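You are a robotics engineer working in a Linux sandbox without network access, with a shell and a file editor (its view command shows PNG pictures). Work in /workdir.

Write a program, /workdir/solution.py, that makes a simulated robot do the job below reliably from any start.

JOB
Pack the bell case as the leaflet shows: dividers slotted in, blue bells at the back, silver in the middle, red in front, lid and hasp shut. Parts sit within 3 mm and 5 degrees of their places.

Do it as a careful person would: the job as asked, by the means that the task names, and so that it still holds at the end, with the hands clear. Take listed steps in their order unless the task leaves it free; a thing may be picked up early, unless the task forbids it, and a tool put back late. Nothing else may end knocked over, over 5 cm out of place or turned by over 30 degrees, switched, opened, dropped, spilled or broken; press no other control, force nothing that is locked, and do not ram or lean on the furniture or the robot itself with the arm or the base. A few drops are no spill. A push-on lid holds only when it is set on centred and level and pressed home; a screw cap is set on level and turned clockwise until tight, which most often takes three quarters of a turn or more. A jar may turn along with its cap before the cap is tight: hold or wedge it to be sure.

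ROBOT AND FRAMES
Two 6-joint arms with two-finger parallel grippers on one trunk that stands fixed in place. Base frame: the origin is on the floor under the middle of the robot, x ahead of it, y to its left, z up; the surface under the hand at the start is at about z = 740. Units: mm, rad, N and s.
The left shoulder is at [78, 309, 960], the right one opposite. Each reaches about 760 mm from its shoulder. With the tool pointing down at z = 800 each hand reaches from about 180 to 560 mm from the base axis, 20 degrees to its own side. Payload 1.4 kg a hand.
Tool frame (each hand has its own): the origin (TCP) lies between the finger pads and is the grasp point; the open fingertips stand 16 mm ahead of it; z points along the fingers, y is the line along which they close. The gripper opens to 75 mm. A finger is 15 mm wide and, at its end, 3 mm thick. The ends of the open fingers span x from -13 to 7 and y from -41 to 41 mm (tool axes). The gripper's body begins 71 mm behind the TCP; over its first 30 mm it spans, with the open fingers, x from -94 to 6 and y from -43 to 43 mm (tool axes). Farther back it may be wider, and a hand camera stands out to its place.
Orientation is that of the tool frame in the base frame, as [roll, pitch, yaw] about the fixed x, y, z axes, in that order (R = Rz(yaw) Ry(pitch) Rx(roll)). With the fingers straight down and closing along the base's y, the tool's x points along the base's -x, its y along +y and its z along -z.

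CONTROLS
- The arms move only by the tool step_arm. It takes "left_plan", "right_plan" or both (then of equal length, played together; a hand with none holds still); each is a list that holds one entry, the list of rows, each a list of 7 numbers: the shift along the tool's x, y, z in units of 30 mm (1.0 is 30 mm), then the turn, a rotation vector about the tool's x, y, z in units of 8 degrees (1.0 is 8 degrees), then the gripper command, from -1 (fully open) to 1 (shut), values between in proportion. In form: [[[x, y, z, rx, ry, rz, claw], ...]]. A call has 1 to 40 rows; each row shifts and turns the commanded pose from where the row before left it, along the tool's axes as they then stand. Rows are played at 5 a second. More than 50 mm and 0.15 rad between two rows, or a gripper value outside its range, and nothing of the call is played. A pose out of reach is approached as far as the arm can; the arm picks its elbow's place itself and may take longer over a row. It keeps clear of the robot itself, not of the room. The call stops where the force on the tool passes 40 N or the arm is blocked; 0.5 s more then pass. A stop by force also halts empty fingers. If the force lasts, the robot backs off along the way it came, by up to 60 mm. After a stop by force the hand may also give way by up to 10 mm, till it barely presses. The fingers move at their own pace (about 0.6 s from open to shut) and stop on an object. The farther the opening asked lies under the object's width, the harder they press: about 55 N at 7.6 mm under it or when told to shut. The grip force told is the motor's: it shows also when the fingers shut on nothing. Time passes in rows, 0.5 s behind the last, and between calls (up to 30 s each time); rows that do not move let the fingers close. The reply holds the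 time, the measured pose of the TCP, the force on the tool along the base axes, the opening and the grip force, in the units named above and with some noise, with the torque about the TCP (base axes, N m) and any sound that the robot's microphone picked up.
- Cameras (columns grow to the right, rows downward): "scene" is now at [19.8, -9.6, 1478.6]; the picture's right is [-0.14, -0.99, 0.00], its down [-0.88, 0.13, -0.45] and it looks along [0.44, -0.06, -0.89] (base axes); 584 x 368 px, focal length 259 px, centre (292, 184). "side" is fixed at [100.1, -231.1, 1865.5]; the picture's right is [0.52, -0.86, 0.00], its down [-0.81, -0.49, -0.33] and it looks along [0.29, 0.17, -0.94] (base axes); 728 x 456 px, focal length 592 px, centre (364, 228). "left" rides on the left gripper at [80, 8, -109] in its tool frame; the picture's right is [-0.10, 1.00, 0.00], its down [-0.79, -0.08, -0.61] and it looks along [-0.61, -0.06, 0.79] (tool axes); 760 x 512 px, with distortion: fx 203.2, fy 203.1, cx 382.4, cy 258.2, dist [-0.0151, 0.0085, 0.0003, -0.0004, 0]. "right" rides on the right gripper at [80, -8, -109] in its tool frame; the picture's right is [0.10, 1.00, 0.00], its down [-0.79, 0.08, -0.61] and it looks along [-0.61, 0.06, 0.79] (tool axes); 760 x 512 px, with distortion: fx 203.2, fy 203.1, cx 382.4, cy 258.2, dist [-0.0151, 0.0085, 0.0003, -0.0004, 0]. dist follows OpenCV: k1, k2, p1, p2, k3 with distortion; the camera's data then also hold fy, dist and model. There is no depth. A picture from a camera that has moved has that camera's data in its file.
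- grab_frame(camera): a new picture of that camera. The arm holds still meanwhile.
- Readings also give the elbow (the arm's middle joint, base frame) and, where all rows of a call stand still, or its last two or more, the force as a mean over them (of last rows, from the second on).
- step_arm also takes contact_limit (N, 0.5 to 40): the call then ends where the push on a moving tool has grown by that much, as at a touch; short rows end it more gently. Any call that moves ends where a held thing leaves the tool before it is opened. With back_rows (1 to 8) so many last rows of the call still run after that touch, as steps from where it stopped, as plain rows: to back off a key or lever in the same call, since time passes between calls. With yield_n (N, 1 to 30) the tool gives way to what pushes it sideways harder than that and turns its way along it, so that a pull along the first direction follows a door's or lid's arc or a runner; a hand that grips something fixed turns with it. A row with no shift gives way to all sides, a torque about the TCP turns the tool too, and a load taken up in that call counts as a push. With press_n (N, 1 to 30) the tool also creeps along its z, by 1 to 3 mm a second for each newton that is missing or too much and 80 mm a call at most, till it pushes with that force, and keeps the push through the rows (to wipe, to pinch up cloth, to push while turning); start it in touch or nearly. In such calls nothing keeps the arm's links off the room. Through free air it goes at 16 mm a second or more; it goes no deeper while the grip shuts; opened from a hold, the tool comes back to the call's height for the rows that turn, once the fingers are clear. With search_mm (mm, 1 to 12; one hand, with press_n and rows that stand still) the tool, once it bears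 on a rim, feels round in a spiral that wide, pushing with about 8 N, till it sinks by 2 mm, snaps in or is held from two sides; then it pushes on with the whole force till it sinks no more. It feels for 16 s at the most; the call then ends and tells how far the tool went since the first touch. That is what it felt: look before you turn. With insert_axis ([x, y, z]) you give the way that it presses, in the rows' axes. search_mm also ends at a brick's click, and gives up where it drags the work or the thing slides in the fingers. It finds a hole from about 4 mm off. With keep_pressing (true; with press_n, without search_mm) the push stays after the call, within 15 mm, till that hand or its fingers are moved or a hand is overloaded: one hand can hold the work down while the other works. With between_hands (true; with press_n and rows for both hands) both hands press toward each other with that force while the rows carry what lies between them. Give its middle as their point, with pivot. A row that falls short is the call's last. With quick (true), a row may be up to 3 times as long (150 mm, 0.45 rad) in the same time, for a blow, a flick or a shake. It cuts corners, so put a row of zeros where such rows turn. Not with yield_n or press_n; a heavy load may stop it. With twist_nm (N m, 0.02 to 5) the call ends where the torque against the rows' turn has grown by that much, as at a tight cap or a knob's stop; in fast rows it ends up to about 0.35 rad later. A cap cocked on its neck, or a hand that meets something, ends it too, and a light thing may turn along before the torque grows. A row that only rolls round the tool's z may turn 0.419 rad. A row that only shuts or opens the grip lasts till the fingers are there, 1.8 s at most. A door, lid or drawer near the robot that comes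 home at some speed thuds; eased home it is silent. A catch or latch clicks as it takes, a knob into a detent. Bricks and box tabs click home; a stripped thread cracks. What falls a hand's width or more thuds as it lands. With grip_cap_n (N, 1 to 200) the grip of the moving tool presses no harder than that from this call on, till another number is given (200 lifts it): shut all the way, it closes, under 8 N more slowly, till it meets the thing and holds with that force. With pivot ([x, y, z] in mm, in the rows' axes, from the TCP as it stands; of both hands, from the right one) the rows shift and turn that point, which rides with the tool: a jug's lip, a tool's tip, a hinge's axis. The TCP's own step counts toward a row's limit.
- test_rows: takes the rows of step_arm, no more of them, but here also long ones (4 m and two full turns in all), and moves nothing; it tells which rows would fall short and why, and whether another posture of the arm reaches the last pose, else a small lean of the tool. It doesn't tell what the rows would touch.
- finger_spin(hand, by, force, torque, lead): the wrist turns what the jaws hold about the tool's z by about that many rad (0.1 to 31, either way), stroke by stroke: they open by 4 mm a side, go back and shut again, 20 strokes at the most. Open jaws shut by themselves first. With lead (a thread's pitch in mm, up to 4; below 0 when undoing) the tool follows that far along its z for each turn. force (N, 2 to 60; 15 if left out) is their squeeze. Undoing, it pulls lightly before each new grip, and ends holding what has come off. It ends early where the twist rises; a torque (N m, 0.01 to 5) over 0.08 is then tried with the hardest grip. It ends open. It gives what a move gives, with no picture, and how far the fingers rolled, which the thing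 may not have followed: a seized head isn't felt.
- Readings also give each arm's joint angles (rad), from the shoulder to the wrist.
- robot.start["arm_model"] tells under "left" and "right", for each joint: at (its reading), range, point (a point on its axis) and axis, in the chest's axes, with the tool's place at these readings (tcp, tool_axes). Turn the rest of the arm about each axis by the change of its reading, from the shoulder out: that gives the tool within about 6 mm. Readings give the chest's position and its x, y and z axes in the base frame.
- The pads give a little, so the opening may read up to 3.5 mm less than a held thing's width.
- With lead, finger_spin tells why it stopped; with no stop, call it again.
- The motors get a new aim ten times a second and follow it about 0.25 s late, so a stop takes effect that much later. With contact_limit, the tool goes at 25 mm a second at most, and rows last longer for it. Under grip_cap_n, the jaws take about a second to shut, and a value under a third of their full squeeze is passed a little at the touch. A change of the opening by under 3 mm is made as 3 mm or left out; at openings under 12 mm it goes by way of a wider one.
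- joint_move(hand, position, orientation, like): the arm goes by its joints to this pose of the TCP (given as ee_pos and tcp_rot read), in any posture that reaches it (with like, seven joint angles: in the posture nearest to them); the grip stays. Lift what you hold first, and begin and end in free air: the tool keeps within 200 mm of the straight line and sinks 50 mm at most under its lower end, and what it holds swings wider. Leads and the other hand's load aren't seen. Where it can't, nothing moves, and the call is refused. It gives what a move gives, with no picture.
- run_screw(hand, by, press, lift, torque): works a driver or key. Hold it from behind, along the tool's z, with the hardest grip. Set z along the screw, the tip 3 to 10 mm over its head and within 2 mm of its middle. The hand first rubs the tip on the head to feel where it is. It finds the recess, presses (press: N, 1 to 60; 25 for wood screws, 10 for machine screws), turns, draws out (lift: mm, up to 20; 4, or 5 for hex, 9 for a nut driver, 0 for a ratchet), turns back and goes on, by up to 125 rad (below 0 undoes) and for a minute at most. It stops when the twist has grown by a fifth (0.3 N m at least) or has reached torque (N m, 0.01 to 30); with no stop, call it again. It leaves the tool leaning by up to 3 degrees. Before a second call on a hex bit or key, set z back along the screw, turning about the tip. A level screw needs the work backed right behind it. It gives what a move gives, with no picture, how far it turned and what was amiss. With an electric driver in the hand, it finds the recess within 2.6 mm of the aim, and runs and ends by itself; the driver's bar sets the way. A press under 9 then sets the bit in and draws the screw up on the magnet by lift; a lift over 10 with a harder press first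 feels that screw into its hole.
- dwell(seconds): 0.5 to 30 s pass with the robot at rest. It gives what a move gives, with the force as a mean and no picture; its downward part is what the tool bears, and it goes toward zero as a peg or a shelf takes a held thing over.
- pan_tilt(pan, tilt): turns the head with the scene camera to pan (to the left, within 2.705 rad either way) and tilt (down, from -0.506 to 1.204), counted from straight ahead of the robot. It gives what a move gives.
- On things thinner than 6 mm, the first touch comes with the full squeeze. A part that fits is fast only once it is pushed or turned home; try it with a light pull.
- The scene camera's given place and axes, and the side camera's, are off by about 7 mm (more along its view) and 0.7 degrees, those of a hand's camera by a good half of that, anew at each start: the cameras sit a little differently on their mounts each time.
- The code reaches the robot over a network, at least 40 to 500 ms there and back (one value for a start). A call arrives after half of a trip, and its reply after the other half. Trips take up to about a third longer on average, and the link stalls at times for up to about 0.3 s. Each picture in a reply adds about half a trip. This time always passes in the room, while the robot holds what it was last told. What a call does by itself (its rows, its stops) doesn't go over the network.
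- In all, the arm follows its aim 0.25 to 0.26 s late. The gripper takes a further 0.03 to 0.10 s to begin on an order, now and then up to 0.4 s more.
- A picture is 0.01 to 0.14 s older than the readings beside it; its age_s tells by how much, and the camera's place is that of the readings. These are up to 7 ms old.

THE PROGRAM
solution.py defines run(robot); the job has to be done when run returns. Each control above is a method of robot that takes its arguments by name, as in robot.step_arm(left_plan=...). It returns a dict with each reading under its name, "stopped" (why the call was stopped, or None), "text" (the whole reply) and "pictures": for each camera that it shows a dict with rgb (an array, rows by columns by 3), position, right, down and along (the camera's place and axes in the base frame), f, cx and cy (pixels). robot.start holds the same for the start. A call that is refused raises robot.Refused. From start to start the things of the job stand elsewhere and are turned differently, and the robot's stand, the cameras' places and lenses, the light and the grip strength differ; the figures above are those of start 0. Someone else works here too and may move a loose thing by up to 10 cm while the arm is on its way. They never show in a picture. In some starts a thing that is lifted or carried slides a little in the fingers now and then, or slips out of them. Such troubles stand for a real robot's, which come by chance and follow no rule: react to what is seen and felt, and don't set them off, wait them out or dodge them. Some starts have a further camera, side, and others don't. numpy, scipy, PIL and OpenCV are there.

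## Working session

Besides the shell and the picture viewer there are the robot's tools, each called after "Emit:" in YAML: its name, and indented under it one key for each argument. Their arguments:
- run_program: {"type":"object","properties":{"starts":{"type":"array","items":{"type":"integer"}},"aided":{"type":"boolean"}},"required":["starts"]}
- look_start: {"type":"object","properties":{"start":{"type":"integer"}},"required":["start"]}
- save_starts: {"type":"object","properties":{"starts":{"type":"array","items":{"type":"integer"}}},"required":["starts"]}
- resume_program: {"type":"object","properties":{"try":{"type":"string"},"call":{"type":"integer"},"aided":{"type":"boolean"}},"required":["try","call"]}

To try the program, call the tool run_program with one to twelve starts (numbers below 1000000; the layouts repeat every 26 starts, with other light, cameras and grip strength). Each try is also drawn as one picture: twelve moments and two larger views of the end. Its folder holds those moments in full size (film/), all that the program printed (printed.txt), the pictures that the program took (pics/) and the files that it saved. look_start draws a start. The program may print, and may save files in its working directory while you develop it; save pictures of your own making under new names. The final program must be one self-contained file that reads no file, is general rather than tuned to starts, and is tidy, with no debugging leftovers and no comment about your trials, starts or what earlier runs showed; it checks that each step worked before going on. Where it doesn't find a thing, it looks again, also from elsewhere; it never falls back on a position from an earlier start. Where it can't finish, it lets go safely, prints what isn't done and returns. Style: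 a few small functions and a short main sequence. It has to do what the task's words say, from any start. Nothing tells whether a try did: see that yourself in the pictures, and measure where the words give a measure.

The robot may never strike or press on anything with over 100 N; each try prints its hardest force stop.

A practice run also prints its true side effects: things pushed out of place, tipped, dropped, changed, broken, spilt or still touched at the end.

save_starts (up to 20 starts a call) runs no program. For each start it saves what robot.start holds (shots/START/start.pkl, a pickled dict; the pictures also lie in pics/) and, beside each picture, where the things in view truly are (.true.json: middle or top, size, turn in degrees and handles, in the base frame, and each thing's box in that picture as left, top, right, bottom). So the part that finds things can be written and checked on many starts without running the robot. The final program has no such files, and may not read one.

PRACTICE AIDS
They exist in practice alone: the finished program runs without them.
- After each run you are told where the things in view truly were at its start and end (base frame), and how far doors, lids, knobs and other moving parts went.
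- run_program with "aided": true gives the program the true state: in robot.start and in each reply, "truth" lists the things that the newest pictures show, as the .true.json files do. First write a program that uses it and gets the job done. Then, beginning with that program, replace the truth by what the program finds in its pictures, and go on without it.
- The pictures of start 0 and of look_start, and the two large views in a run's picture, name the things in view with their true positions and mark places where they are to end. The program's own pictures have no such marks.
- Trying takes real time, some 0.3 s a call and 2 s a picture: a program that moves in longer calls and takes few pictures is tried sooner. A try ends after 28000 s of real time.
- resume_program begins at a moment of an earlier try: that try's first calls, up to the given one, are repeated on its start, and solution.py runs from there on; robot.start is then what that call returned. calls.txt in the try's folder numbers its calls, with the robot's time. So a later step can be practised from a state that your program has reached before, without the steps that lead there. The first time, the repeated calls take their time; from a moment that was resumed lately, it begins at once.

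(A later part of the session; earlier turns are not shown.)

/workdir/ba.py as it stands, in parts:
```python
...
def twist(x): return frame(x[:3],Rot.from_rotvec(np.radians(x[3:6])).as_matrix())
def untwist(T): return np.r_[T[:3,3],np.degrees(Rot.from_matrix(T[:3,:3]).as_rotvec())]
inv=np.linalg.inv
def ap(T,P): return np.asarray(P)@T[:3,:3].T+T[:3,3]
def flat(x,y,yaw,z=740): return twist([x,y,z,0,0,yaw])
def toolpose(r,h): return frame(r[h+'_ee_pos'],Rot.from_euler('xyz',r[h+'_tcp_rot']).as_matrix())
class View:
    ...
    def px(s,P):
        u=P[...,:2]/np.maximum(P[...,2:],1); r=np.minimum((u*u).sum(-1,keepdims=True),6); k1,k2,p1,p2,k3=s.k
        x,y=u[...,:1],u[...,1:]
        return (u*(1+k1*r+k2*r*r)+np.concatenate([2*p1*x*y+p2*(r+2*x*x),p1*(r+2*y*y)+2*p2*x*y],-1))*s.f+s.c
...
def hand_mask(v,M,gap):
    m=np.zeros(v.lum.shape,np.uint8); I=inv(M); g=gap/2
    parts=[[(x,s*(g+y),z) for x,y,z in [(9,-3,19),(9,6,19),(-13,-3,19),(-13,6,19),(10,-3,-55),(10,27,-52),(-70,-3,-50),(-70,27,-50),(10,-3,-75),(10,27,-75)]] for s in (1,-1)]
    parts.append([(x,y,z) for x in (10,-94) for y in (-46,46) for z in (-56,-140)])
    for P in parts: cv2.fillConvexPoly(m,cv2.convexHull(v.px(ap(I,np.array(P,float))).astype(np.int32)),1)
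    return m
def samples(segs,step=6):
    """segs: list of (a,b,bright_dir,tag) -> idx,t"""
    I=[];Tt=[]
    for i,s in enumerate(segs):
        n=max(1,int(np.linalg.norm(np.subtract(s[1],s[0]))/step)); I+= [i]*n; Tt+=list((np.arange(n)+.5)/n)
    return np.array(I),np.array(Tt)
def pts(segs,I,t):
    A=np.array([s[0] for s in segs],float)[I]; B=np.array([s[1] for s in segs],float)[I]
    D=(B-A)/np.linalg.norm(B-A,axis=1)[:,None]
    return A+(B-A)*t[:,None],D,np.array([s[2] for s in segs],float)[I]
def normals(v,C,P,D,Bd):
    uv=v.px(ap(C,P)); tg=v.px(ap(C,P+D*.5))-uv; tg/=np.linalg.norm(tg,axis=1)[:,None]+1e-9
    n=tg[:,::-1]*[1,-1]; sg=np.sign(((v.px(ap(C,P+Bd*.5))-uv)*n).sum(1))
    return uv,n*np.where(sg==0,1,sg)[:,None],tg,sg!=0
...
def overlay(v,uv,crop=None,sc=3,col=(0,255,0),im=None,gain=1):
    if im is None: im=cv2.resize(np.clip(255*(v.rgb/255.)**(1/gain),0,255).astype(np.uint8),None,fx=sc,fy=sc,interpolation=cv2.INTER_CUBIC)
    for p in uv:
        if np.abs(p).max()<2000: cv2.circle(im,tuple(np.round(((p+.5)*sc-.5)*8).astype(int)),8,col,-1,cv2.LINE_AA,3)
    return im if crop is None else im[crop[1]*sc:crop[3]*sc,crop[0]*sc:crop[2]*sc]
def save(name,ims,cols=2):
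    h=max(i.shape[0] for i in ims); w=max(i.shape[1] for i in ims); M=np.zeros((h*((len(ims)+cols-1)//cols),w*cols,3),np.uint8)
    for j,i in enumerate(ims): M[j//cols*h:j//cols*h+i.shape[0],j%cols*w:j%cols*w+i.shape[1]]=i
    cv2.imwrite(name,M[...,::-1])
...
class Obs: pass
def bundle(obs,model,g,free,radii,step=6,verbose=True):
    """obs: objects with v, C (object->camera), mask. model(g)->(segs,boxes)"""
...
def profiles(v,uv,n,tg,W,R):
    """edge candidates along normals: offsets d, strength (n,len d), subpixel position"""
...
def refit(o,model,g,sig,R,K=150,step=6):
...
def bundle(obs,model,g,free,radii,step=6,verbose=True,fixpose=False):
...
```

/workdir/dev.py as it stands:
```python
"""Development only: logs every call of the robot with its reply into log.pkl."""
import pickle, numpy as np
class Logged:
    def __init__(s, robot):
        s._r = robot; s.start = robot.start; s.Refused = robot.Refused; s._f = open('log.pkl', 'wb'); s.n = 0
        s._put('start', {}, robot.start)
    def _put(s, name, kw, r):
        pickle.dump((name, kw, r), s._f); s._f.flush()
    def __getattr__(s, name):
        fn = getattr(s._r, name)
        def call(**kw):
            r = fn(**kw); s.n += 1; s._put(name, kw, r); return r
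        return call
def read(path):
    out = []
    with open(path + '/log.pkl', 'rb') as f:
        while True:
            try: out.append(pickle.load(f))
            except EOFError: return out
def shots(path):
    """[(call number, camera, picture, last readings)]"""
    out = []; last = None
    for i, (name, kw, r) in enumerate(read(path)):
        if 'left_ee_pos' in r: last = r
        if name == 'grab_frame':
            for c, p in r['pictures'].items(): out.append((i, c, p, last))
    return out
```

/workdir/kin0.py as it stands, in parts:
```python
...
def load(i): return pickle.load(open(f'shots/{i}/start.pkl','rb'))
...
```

```bash
cd /workdir
cat > g_hand.py <<'EOF'
from ba import *
import pickle,dev,glob
# name: (finger sign, points, bright direction, fixed coords)
L={'inA':(-1,[(-12,0,8),(-44,0,-34)],(-1,1,1),'z'),
   'inB':(1,[(-12,0,8),(-36,0,-24)],(-1,-1,1),'z'),
   'outA':(-1,[(3,-2.5,13),(3.6,-6.5,-8),(3.7,-23,-46)],(0,-1,0),'z'),
   'outB':(1,[(3,2.5,13),(3.6,6.5,-8),(4,20,-42)],(0,1,0),'z'),
   'outB2':(1,[(6,22.9,-50),(5,24,-61)],(0,1,0),'z'),
   'baseA':(-1,[(5,-17,-64.1),(-28,-16,-64.9)],(0,-1,0),'x'),
   'baseB':(1,[(4,21.4,-67.6),(-22,19.9,-68.7)],(0,1,0),'x'),
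   'brk':(1,[(7.3,-12,-62.6),(7.2,-30,-62.7)],(0,0,1),'y'),
   'body':(0,[(.6,-25,-69.3),(1.7,-3,-69.8)],(0,0,1),'y')}
g={}; free=[]
for k,(sg,P,b,fx) in L.items():
    for i,p in enumerate(P):
        for a,c in enumerate('xyz'):
            g[f'{k}{i}{c}']=p[a]
            if c!=fx and f'{k}{i}{c}' not in ('inA0y','inB0y'): free.append(f'{k}{i}{c}')
def segs(g,gap,side):
    S=[]
    for k,(sg,P,b,fx) in L.items():
        Q=[np.array([g[f'{k}{i}x'],side*(g[f'{k}{i}y']+sg*gap/2),g[f'{k}{i}z']]) for i in range(len(P))]
        S+=[(Q[i],Q[i+1],np.array(b)*[1,side,1],k) for i in range(len(Q)-1)]
    return S
groups=[]
def add(pics,h,name):
    O=[]
    for p,r in pics:
        o=Obs(); o.v=View(p); o.v.lum=None; o.gap=r[h+'_finger_gap']; o.mask=Z; o.M0=inv(toolpose(r,h))@o.v.T; O.append(o)
    groups.append(dict(O=O,side=1 if h=='left' else -1,x=np.zeros(6),M=O[0].M0,name=(name,h)))
Z=np.zeros((512,760),np.uint8)
for i in range(26):
    s=pickle.load(open(f'shots/{i}/start.pkl','rb'))
    for h in ('left','right'):
        pics=[(s['pictures'][h],s)]
        if i==0: pics+=[(p,r) for n,c,p,r in dev.shots('runs/004_start0') if c==h and (n<20 or n%5==0) and n<111]
        for d in glob.glob(f'runs/005_start{i}'): pics=[(p,r) for n,c,p,r in dev.shots(d) if c==h][:6]+pics
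        add(pics,h,i)
SIG=np.array([3,3,5,.5,.5,.5]); g0=dict(g)
I,t=samples(segs(g,75,1),2)
for rnd in range(2):
  for gr in groups:
    o=gr['O'][0]; o.C=inv(gr['M']); o.M=np.eye(4)
    for sg,R in ((SIG,30),(SIG/4,10)): q=refit(o,lambda g:(segs(g,o.gap,gr['side']),[]),g,sg,R,step=2)
    gr['x']=untwist(o.C@gr['M'])
  for R in (3,3,2,2,1.5,1.5,1,1,1,.7,.7,.7)[rnd*4:]:
    N=6*len(groups)+len(free); H=np.zeros((N,N)); b=np.zeros(N); rr=[]; cache={}
    for j,gr in enumerate(groups):
        C=twist(gr['x'])@inv(gr['M']); ix=np.r_[6*j:6*j+6,N-len(free):N]
        for o in gr['O']:
            key=(round(o.gap,1),gr['side'])
            if key not in cache: cache[key]=pts(segs(g,*key),I,t),[pts(segs({**g,k:g[k]+.01},*key),I,t)[0] for k in free]
            (P,D,Bd),dP=cache[key]
            uv,n,tg,pol=normals(o.v,C,P,D,Bd); pos,st=profiles(o.v,uv,n,tg,np.ones((len(P),3)),R+2); w=st*np.exp(-.5*(pos/R)**2); k=w.argmax(1); ii=np.arange(len(k)); off=pos[ii,k]; w=w[ii,k]
            if o.gap<60: w=w*np.array([not (s[3] in('body','brk','baseA','baseB') or s[3].startswith('in')and o.gap<15) for s in segs(g,75,1)])[I]
            J=np.array([((o.v.px(ap(twist(gr['x']+e*.01)@inv(gr['M']),P))-uv)*n).sum(1)/.01 for e in np.eye(6)]+[((o.v.px(ap(C,q))-uv)*n).sum(1)/.01 for q in dP]).T
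            H[np.ix_(ix,ix)]+=J.T@(J*w[:,None]); b[ix]+=J.T@(w*off); o.uv=uv; o.off=off; o.w=w; rr+=list(off[w>.2])
    sig=np.r_[np.tile(SIG,len(groups)),[6]*len(free)]; x0=np.r_[np.concatenate([gr['x'] for gr in groups]),[g[k]-g0[k] for k in free]]
    x=np.linalg.solve(H+np.diag(.3/sig**2),b-.3*x0/sig**2)
    for j,gr in enumerate(groups): gr['x']+=x[6*j:6*j+6]
    for k,d in zip(free,x[N-len(free):]): g[k]+=d
  print(np.median(np.abs(rr)))
X=np.array([gr['x'] for gr in groups]); print(X.mean(0),X.std(0)); print(X[0::2].mean(0),X[1::2].mean(0))
for gr in groups[:2]: print(untwist(gr['M']@inv(twist(gr['x']))@inv(gr['M'])))
print(np.array([gr['O'][0].w.mean() for gr in groups]))
for j,s in enumerate(segs(g,0,1)):
    r=[np.concatenate([o.off[(o.w>.2)&(I==j)] for gr in groups[k::2] for o in gr['O']]) for k in (0,1)]; print(s[3],s[0],s[1],[(len(x),float(x.mean().round(2)),float(x.std().round(2))) for x in r])
pickle.dump((g,[(gr['name'],gr['M']@inv(twist(gr['x']))) for gr in groups]),open('v/hand.pkl','wb'))
save('v/a.png',[overlay(o.v,o.uv,(200,215,570,400),2,gain=2) for o in (groups[6]['O'][0],groups[6]['O'][2],groups[7]['O'][0],groups[7]['O'][1])],2)
EOF
python3 g_hand.py
```

```text
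0.123810455
0.114779495
[-0.03  1.42 -3.87 -0.08  0.03  0.  ] [2.49 2.6  4.62 0.24 0.26 0.25]
[-0.83  1.19 -3.94 -0.08 -0.02 -0.05] [ 0.77  1.66 -3.8  -0.08  0.07  0.05]
[ 8.02 -0.55  0.87 -0.06 -0.09  0.05]
[-0.65  1.4   6.65  0.27 -0.02  0.03]
[0.86 0.73 0.71 0.76 0.68 0.68 0.88 0.72 0.85 0.65 0.79 0.75 0.86 0.81 0.68 0.66 0.81 0.68 0.72 0.75 0.93 0.79 0.76 0.71 0.73 0.7  0.65 0.62 0.91 0.84 0.79 0.69 0.79
 0.68 0.66 0.72 0.86 0.82 0.74 0.68 0.75 0.7  0.89 0.86 0.65 0.64 0.71 0.72 0.8  0.55 0.71 0.73]
inA [-16.92   0.     8.  ] [-54.97  -2.55 -34.  ] [(1372, 0.009999999776482582, 0.2199999988079071), (1228, -0.0, 0.25)]
inB [-16.3   0.    8. ] [-45.68   1.93 -24.  ] [(1196, -0.029999999329447746, 0.1899999976158142), (825, 0.05999999865889549, 0.23999999463558197)]
outA [ 4.41 -3.61 13.  ] [ 4.56 -7.24 -8.  ] [(599, 0.019999999552965164, 0.1899999976158142), (592, -0.009999999776482582, 0.17000000178813934)]
outA [ 4.56 -7.24 -8.  ] [  4.8  -22.93 -46.  ] [(1308, 0.009999999776482582, 0.1899999976158142), (1086, -0.0, 0.1899999976158142)]
outB [ 4.16  3.89 13.  ] [ 4.33  7.52 -8.  ] [(654, 0.009999999776482582, 0.20000000298023224), (572, 0.009999999776482582, 0.17000000178813934)]
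outB [ 4.33  7.52 -8.  ] [  4.44  21.67 -42.  ] [(1256, -0.009999999776482582, 0.1599999964237213), (1082, 0.029999999329447746, 0.1899999976158142)]
outB2 [  2.63  24.66 -50.  ] [  2.34  24.86 -61.  ] [(357, 0.009999999776482582, 0.15000000596046448), (309, -0.019999999552965164, 0.1899999976158142)]
baseA [  5.   -24.17 -58.51] [-28.   -23.95 -58.69] [(424, 0.05000000074505806, 0.1899999976158142), (260, -0.03999999910593033, 0.2199999988079071)]
baseB [  4.    22.23 -65.08] [-22.    22.31 -65.03] [(468, -0.03999999910593033, 0.12999999523162842), (413, 0.05000000074505806, 0.17000000178813934)]
brk [  5.11 -12.   -60.11] [  4.91 -30.   -60.  ] [(238, -0.019999999552965164, 0.14000000059604645), (328, 0.029999999329447746, 0.18000000715255737)]
body [ -1.95 -25.   -66.72] [ -2.    -3.   -66.77] [(323, 0.009999999776482582, 0.23999999463558197), (352, -0.0, 0.18000000715255737)]
```

View /workdir/v/a.png

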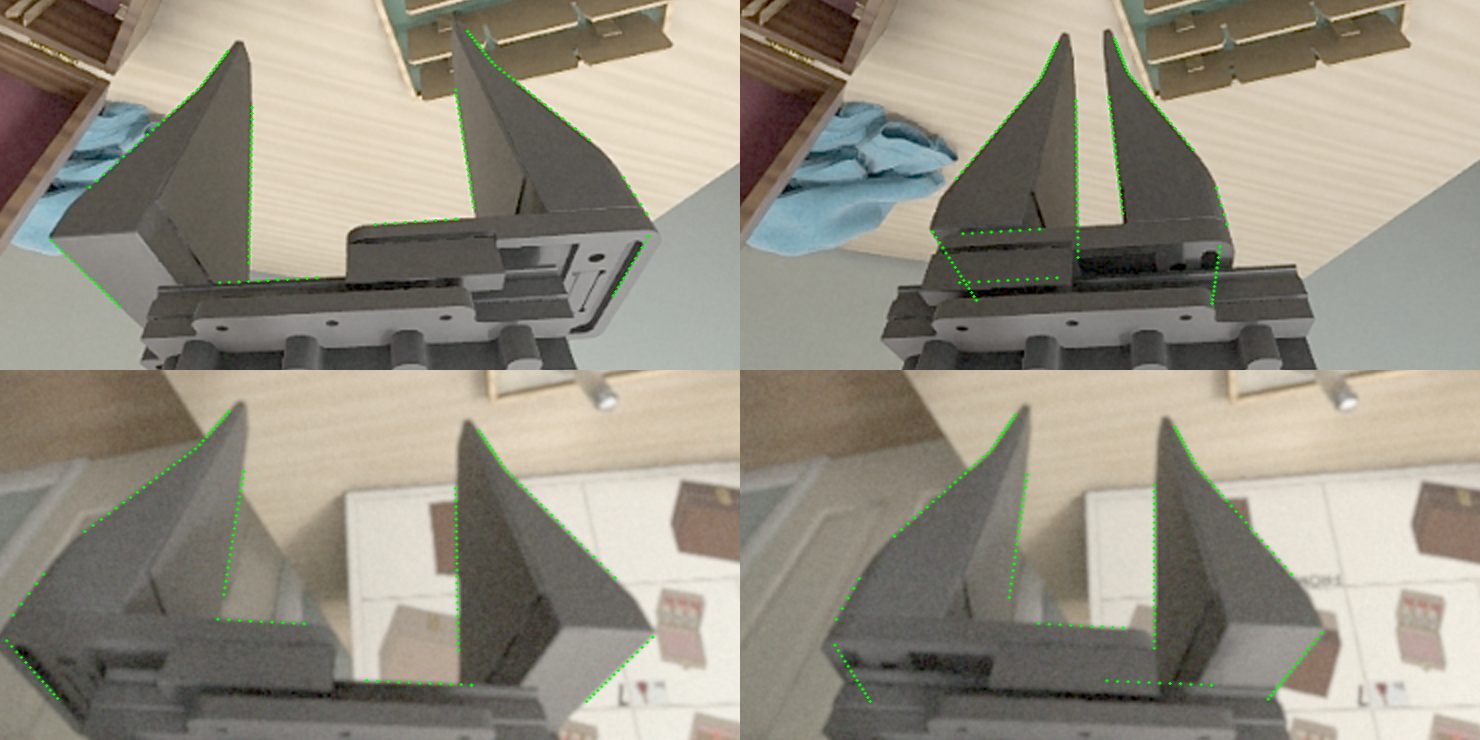

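```bash
cd /workdir
cat > g_rack.py <<'EOF'
from ba import *
import dev,pickle
E=np.eye(4)
Rr=(2,-1,0)
def model(g):
    a,b,h,w,t,zt,sp=[g[k] for k in 'a b h w t zt sp'.split()]; S=[];B=[]
    for s in (1,-1):
        S+=[((-a,s*b,h),(a,s*b,h),(0,0,0),'o'),((s*a,-b,h),(s*a,b,h),(0,0,0),'o'),((-a,s*b,0),(a,s*b,0),(0,s,0),'b'),((s*a,-b,0),(s*a,b,0),(s,0,0),'b'),
            ((-a+w,s*(b-w),h),(a-w,s*(b-w),h),(0,s,0),'i',Rr),((s*(a-w),-b+w,h),(s*(a-w),b-w,h),(s,0,0),'i',Rr)]
        B+=[(E,(-a,min(s*b,s*(b-w)),0),(a,max(s*b,s*(b-w)),h)),(E,(min(s*a,s*(a-w)),-b,0),(max(s*a,s*(a-w)),b,h))]
    for k,L in zip((-1.5,-.5,.5,1.5),(g['ls'],g['ls'],g['ll'],g['ll'])):
        x=k*sp
        for s in (1,-1):
            S+=[((x+s*t,-L,zt),(x+s*t,L,zt),(-s,0,0),'top',Rr),((x-t,s*L,zt),(x+t,s*L,zt),(0,-s,0),'end',Rr)]
            for u in (1,-1): S+=[((x+u*t,s*L,16),(x+u*t,s*L,zt),(-u,-s,0),'vert',Rr)]
        B+=[(E,(x-t,-L,6),(x+t,L,zt))]
    return S,B+[(E,(-a,-b,0),(a,b,6))]
g=dict(a=90,b=100,h=14,w=5,t=1.25,zt=48,sp=40,ls=76.5,ll=85.5)
if __name__=='__main__':
    obs=[]
    for d,pos,sl in (('runs/004_start0',(388,345,-11),slice(0,9)),('runs/005_start3',(415,443,35),slice(7,11)),('runs/005_start12',(437,390,4),slice(7,11)),('runs/005_start21',(350,397,5),slice(7,11)),('runs/005_start10',(460,271,-18),slice(7,11))):
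      W=flat(*pos)
      for i,c,p,r in dev.shots(d)[sl]:
        o=Obs(); o.v=View(p); o.i=(d,i); o.h=c; o.r=r; o.tool=toolpose(r,c); o.M=inv(o.tool)@o.v.T; o.mask=hand_mask(o.v,o.M,r[c+'_finger_gap'])
        o.C=inv(o.v.T)@W
        o.q=refit(o,model,g,[7,7,7,2.5,2.5,2.5],35,400),refit(o,model,g,[2,2,2,1,1,1],10,40); obs.append(o)
    g=bundle(obs,model,g,['h','w'],[2,2,1,1,1],step=3)
    g=bundle(obs,model,g,'a h w t zt sp ls ll'.split(),[1,1,1,.7,.7,.7],step=3)
    for o in obs: print(o.i,np.round(o.q,2),np.median(np.abs(o.off[o.ok])).round(2),o.ok.sum())
    pickle.dump((obs,g),open('v/rack_obs.pkl','wb'))
    def ortho(o,org,u,w,nu,nw,res=.15):
        a,b=np.meshgrid(np.arange(*nu,res),np.arange(*nw,res)); P=np.array(org)+a[...,None]*u+b[...,None]*w
        im=cv2.remap(o.v.rgb,o.v.px(ap(o.C,P)).astype(np.float32),None,cv2.INTER_CUBIC)
        im=(255*(im/255.)**.6).astype(np.uint8)
        for x in np.arange(np.ceil(nu[0]/5)*5,nu[1],5):
            for y in np.arange(np.ceil(nw[0]/5)*5,nw[1],5): cv2.circle(im,(int((x-nu[0])/res),int((y-nw[0])/res)),1+(x%25==0 and y%25==0)*2,(0,255,0),-1)
        return im
    ex,ey,ez=np.eye(3)
    save('v/a.png',[ortho(obs[10],(-61.25,0,0),ey,-ez,(-95,95),(-52,2),.13),ortho(obs[9],(18.75,0,0),ey,-ez,(-95,95),(-52,2),.13),overlay(obs[11].v,obs[11].uv[obs[11].ok][::3],(200,100,560,300),4,gain=1.5)],1)
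EOF
python3 g_rack.py
```

```text
med 0.218 17301 {'h': (13.35, 0.01), 'w': (4.72, 0.0)}
med 0.141 16805 {'a': (90.09, 0.01), 'h': (13.36, 0.03), 'w': (4.63, 0.01), 't': (1.44, 0.0), 'zt': (47.86, 0.03), 'sp': (40.17, 0.01), 'ls': (76.79, 0.01), 'll': (85.82, 0.01)}
('runs/004_start0', 2) [0.53 0.53] 0.16 728
('runs/004_start0', 4) [0.54 0.54] 0.13 636
('runs/004_start0', 6) [0.47 0.53] 0.21 489
('runs/004_start0', 8) [0.6  0.63] 0.13 817
('runs/004_start0', 10) [0.55 0.61] 0.13 700
('runs/004_start0', 12) [0.43 0.53] 0.12 667
('runs/004_start0', 14) [0.5  0.55] 0.15 765
('runs/004_start0', 16) [0.58 0.62] 0.13 693
('runs/004_start0', 18) [0.53 0.56] 0.13 762
('runs/005_start3', 19) [0.61 0.63] 0.16 748
('runs/005_start3', 21) [0.58 0.62] 0.15 552
('runs/005_start3', 23) [0.67 0.7 ] 0.16 745
('runs/005_start3', 25) [0.53 0.58] 0.19 645
('runs/005_start12', 19) [0.52 0.58] 0.15 719
('runs/005_start12', 21) [0.52 0.55] 0.18 549
('runs/005_start12', 23) [0.55 0.61] 0.14 713
('runs/005_start12', 25) [0.39 0.55] 0.14 551
('runs/005_start21', 19) [0.54 0.57] 0.13 718
('runs/005_start21', 21) [0.54 0.59] 0.13 560
('runs/005_start21', 23) [0.61 0.66] 0.11 721
('runs/005_start21', 25) [0.47 0.53] 0.12 639
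('runs/005_start10', 19) [0.57 0.63] 0.13 762
('runs/005_start10', 21) [0.57 0.61] 0.14 583
('runs/005_start10', 23) [0.64 0.7 ] 0.13 732
('runs/005_start10', 25) [0.53 0.54] 0.14 611
```

View /workdir/v/a.png

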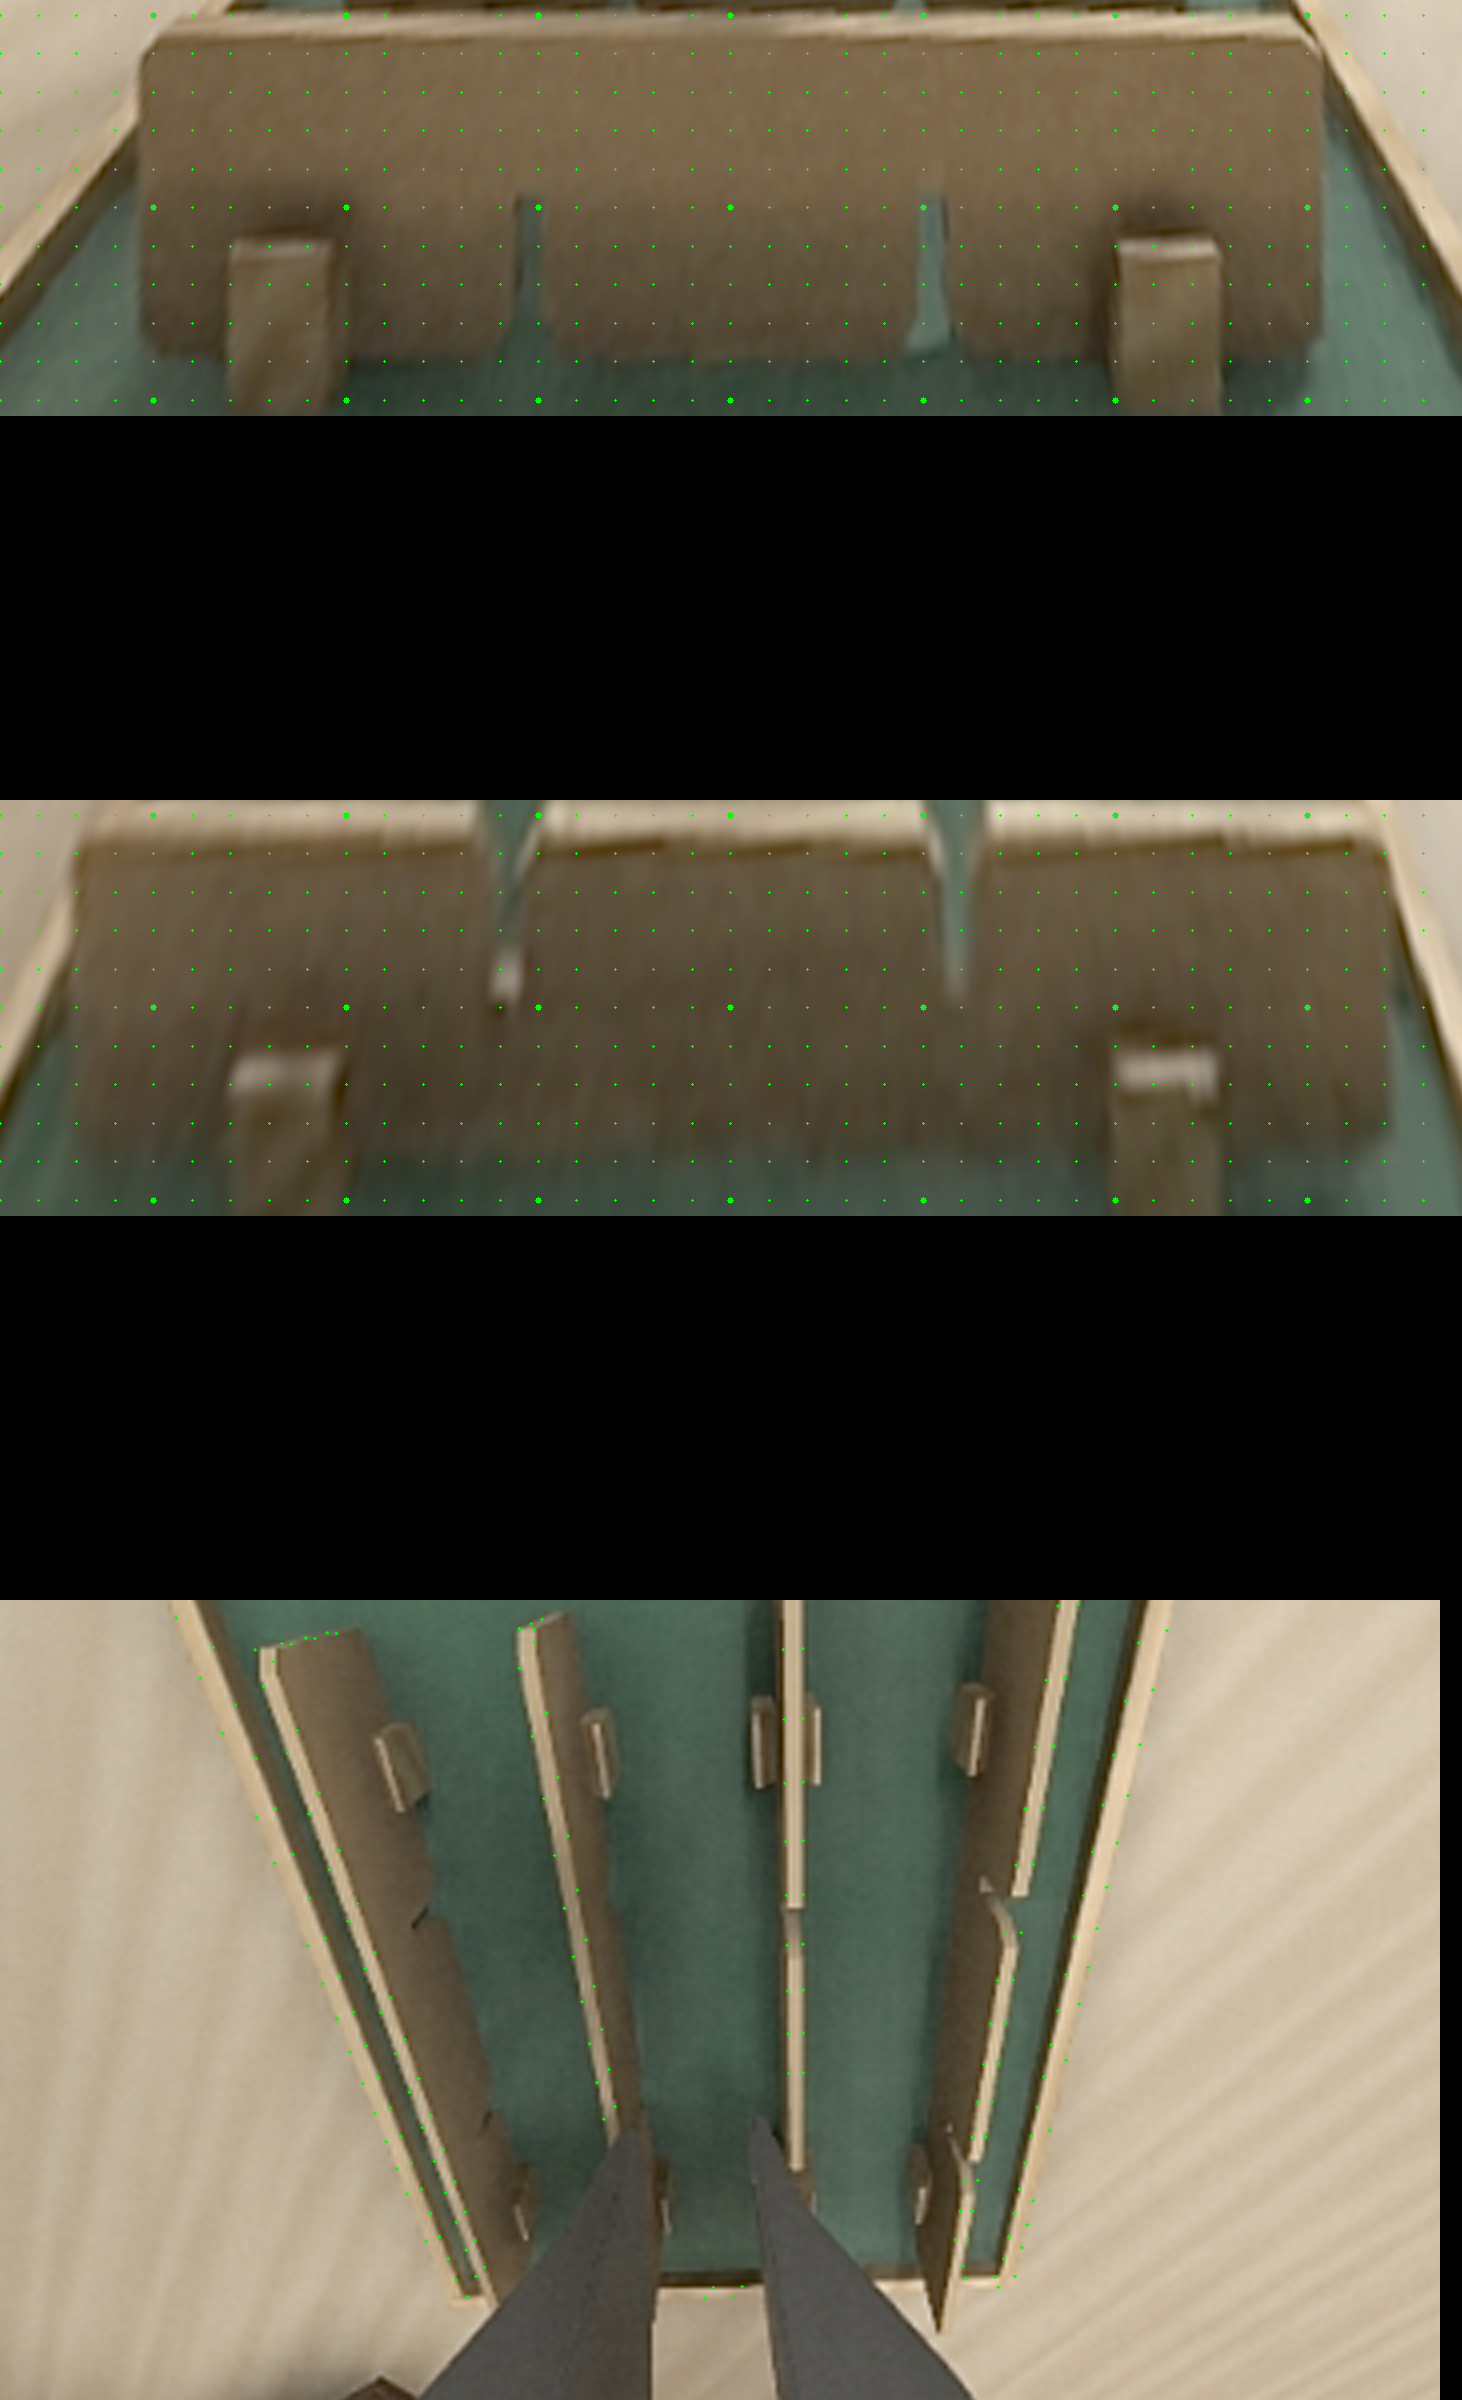

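```bash
cd /workdir
cat > g_bell.py <<'EOF'
from ba import *
import dev,pickle
E=np.eye(4)
def model(g):
    a,b,h,w=g['a'],g['a'],g['h'],g['w']; S=[];B=[]
    for s in (1,-1):
        S+=[((-a,s*b,h),(a,s*b,h),(0,0,0),'o'),((s*a,-b,h),(s*a,b,h),(0,0,0),'o'),((-a,s*b,0),(a,s*b,0),(0,s,0),'b'),((s*a,-b,0),(s*a,b,0),(s,0,0),'b'),
            ((-a+w,s*(b-w),h),(a-w,s*(b-w),h),(0,0,0),'i'),((s*(a-w),-b+w,h),(s*(a-w),b-w,h),(0,0,0),'i'),
            ((-a+w,s*(b-w),6),(a-w,s*(b-w),6),(0,-s,0),'f'),((s*(a-w),-b+w,6),(s*(a-w),b-w,6),(-s,0,0),'f')]
        B+=[(E,(-a,min(s*b,s*(b-w)),0),(a,max(s*b,s*(b-w)),h)),(E,(min(s*a,s*(a-w)),-b,0),(max(s*a,s*(a-w)),b,h))]
    return S,B+[(E,(-a,-b,0),(a,b,6))]
g=dict(a=119.8,h=13.3,w=4.6)
if __name__=='__main__':
    obs=[]
    for d,pos in (('runs/005_start3',(385,-140,0)),('runs/005_start12',(435,-140,0)),('runs/005_start21',(345,-170,1)),('runs/005_start10',(435,-290,0)),('runs/005_start14',(392,-286,5))):
      W=flat(*pos)
      for i,c,p,r in dev.shots(d)[-5:]:
        o=Obs(); o.v=View(p); o.i=(d,i); o.h=c; o.r=r; o.tool=toolpose(r,c); o.M=inv(o.tool)@o.v.T; o.mask=hand_mask(o.v,o.M,r[c+'_finger_gap'])
        o.C=inv(o.v.T)@W
        o.q=refit(o,model,g,[7,7,7,2.5,2.5,2.5],35,600),refit(o,model,g,[2,2,2,1,1,1],10,100); obs.append(o)
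    g=bundle(obs,model,g,['h','w'],[2,2,1,1,1,.7],step=3)
    for o in obs: print(o.i,np.round(o.q,2),np.median(np.abs(o.off[o.ok])).round(2),o.ok.sum(),untwist(inv(o.tool)@o.v.T@o.C@inv(o.C))[:0],end='; ')
    pickle.dump((obs,g),open('v/tray_obs.pkl','wb'))
    def ortho(o,x,y,res=.15):
        e=inv(o.C)[:3,3]-[x,y,0]; u=np.cross([0,0,1],e); u/=np.linalg.norm(u)
        nu=(-26,26);nw=(-92,16)
        a,b=np.meshgrid(np.arange(*nu,res),np.arange(*nw,res)); P=np.array([x,y,6])+a[...,None]*u+b[...,None]*np.array([0,0,-1])
        im=cv2.remap(o.v.rgb,o.v.px(ap(o.C,P)).astype(np.float32),None,cv2.INTER_CUBIC)
        im=(255*(im/255.)**.8).astype(np.uint8)
        for x in np.arange(np.ceil(nu[0]/5)*5,nu[1],5):
            for y in np.arange(np.ceil(nw[0]/5)*5,nw[1],5): cv2.circle(im,(int((x-nu[0])/res),int((y-nw[0])/res)),1+(x%25==0 and y%25==0)*2,(0,255,0),-1)
        return im
    save('v/a.png',[ortho(obs[6],-75,-75),ortho(obs[11],0,-75),ortho(obs[11],-75,75),ortho(obs[16],0,75)],4)
EOF
python3 g_bell.py
```

```text
med 0.167 13696 {'h': (13.78, 0.01), 'w': (4.45, 0.01)}
('runs/005_start3', 36) [0.45 0.49] 0.19 633 []; ('runs/005_start3', 38) [0.5 0.5] 0.17 608 []; ('runs/005_start3', 40) [0.49 0.5 ] 0.18 368 []; ('runs/005_start3', 42) [0.53 0.53] 0.22 359 []; ('runs/005_start3', 44) [0.55 0.56] 0.16 575 []; ('runs/005_start12', 36) [0.53 0.53] 0.16 682 []; ('runs/005_start12', 38) [0.54 0.56] 0.21 632 []; ('runs/005_start12', 40) [0.53 0.56] 0.13 434 []; ('runs/005_start12', 42) [0.54 0.55] 0.15 380 []; ('runs/005_start12', 44) [0.58 0.59] 0.13 595 []; ('runs/005_start21', 36) [0.54 0.57] 0.24 740 []; ('runs/005_start21', 38) [0.6  0.61] 0.16 674 []; ('runs/005_start21', 40) [0.51 0.55] 0.18 447 []; ('runs/005_start21', 42) [0.57 0.58] 0.17 403 []; ('runs/005_start21',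 44) [0.59 0.61] 0.13 591 []; ('runs/005_start10', 36) [0.4  0.55] 0.18 717 []; ('runs/005_start10', 38) [0.44 0.52] 0.17 644 []; ('runs/005_start10', 40) [0.42 0.52] 0.2 421 []; ('runs/005_start10', 42) [0.49 0.54] 0.2 347 []; ('runs/005_start10', 44) [0.53 0.59] 0.15 584 []; ('runs/005_start14', 36) [0.55 0.61] 0.18 664 []; ('runs/005_start14', 38) [0.61 0.64] 0.13 649 []; ('runs/005_start14', 40) [0.52 0.57] 0.17 500 []; ('runs/005_start14', 42) [0.59 0.62] 0.14 414 []; ('runs/005_start14', 44) [0.63 0.66] 0.14 635 []; 
```

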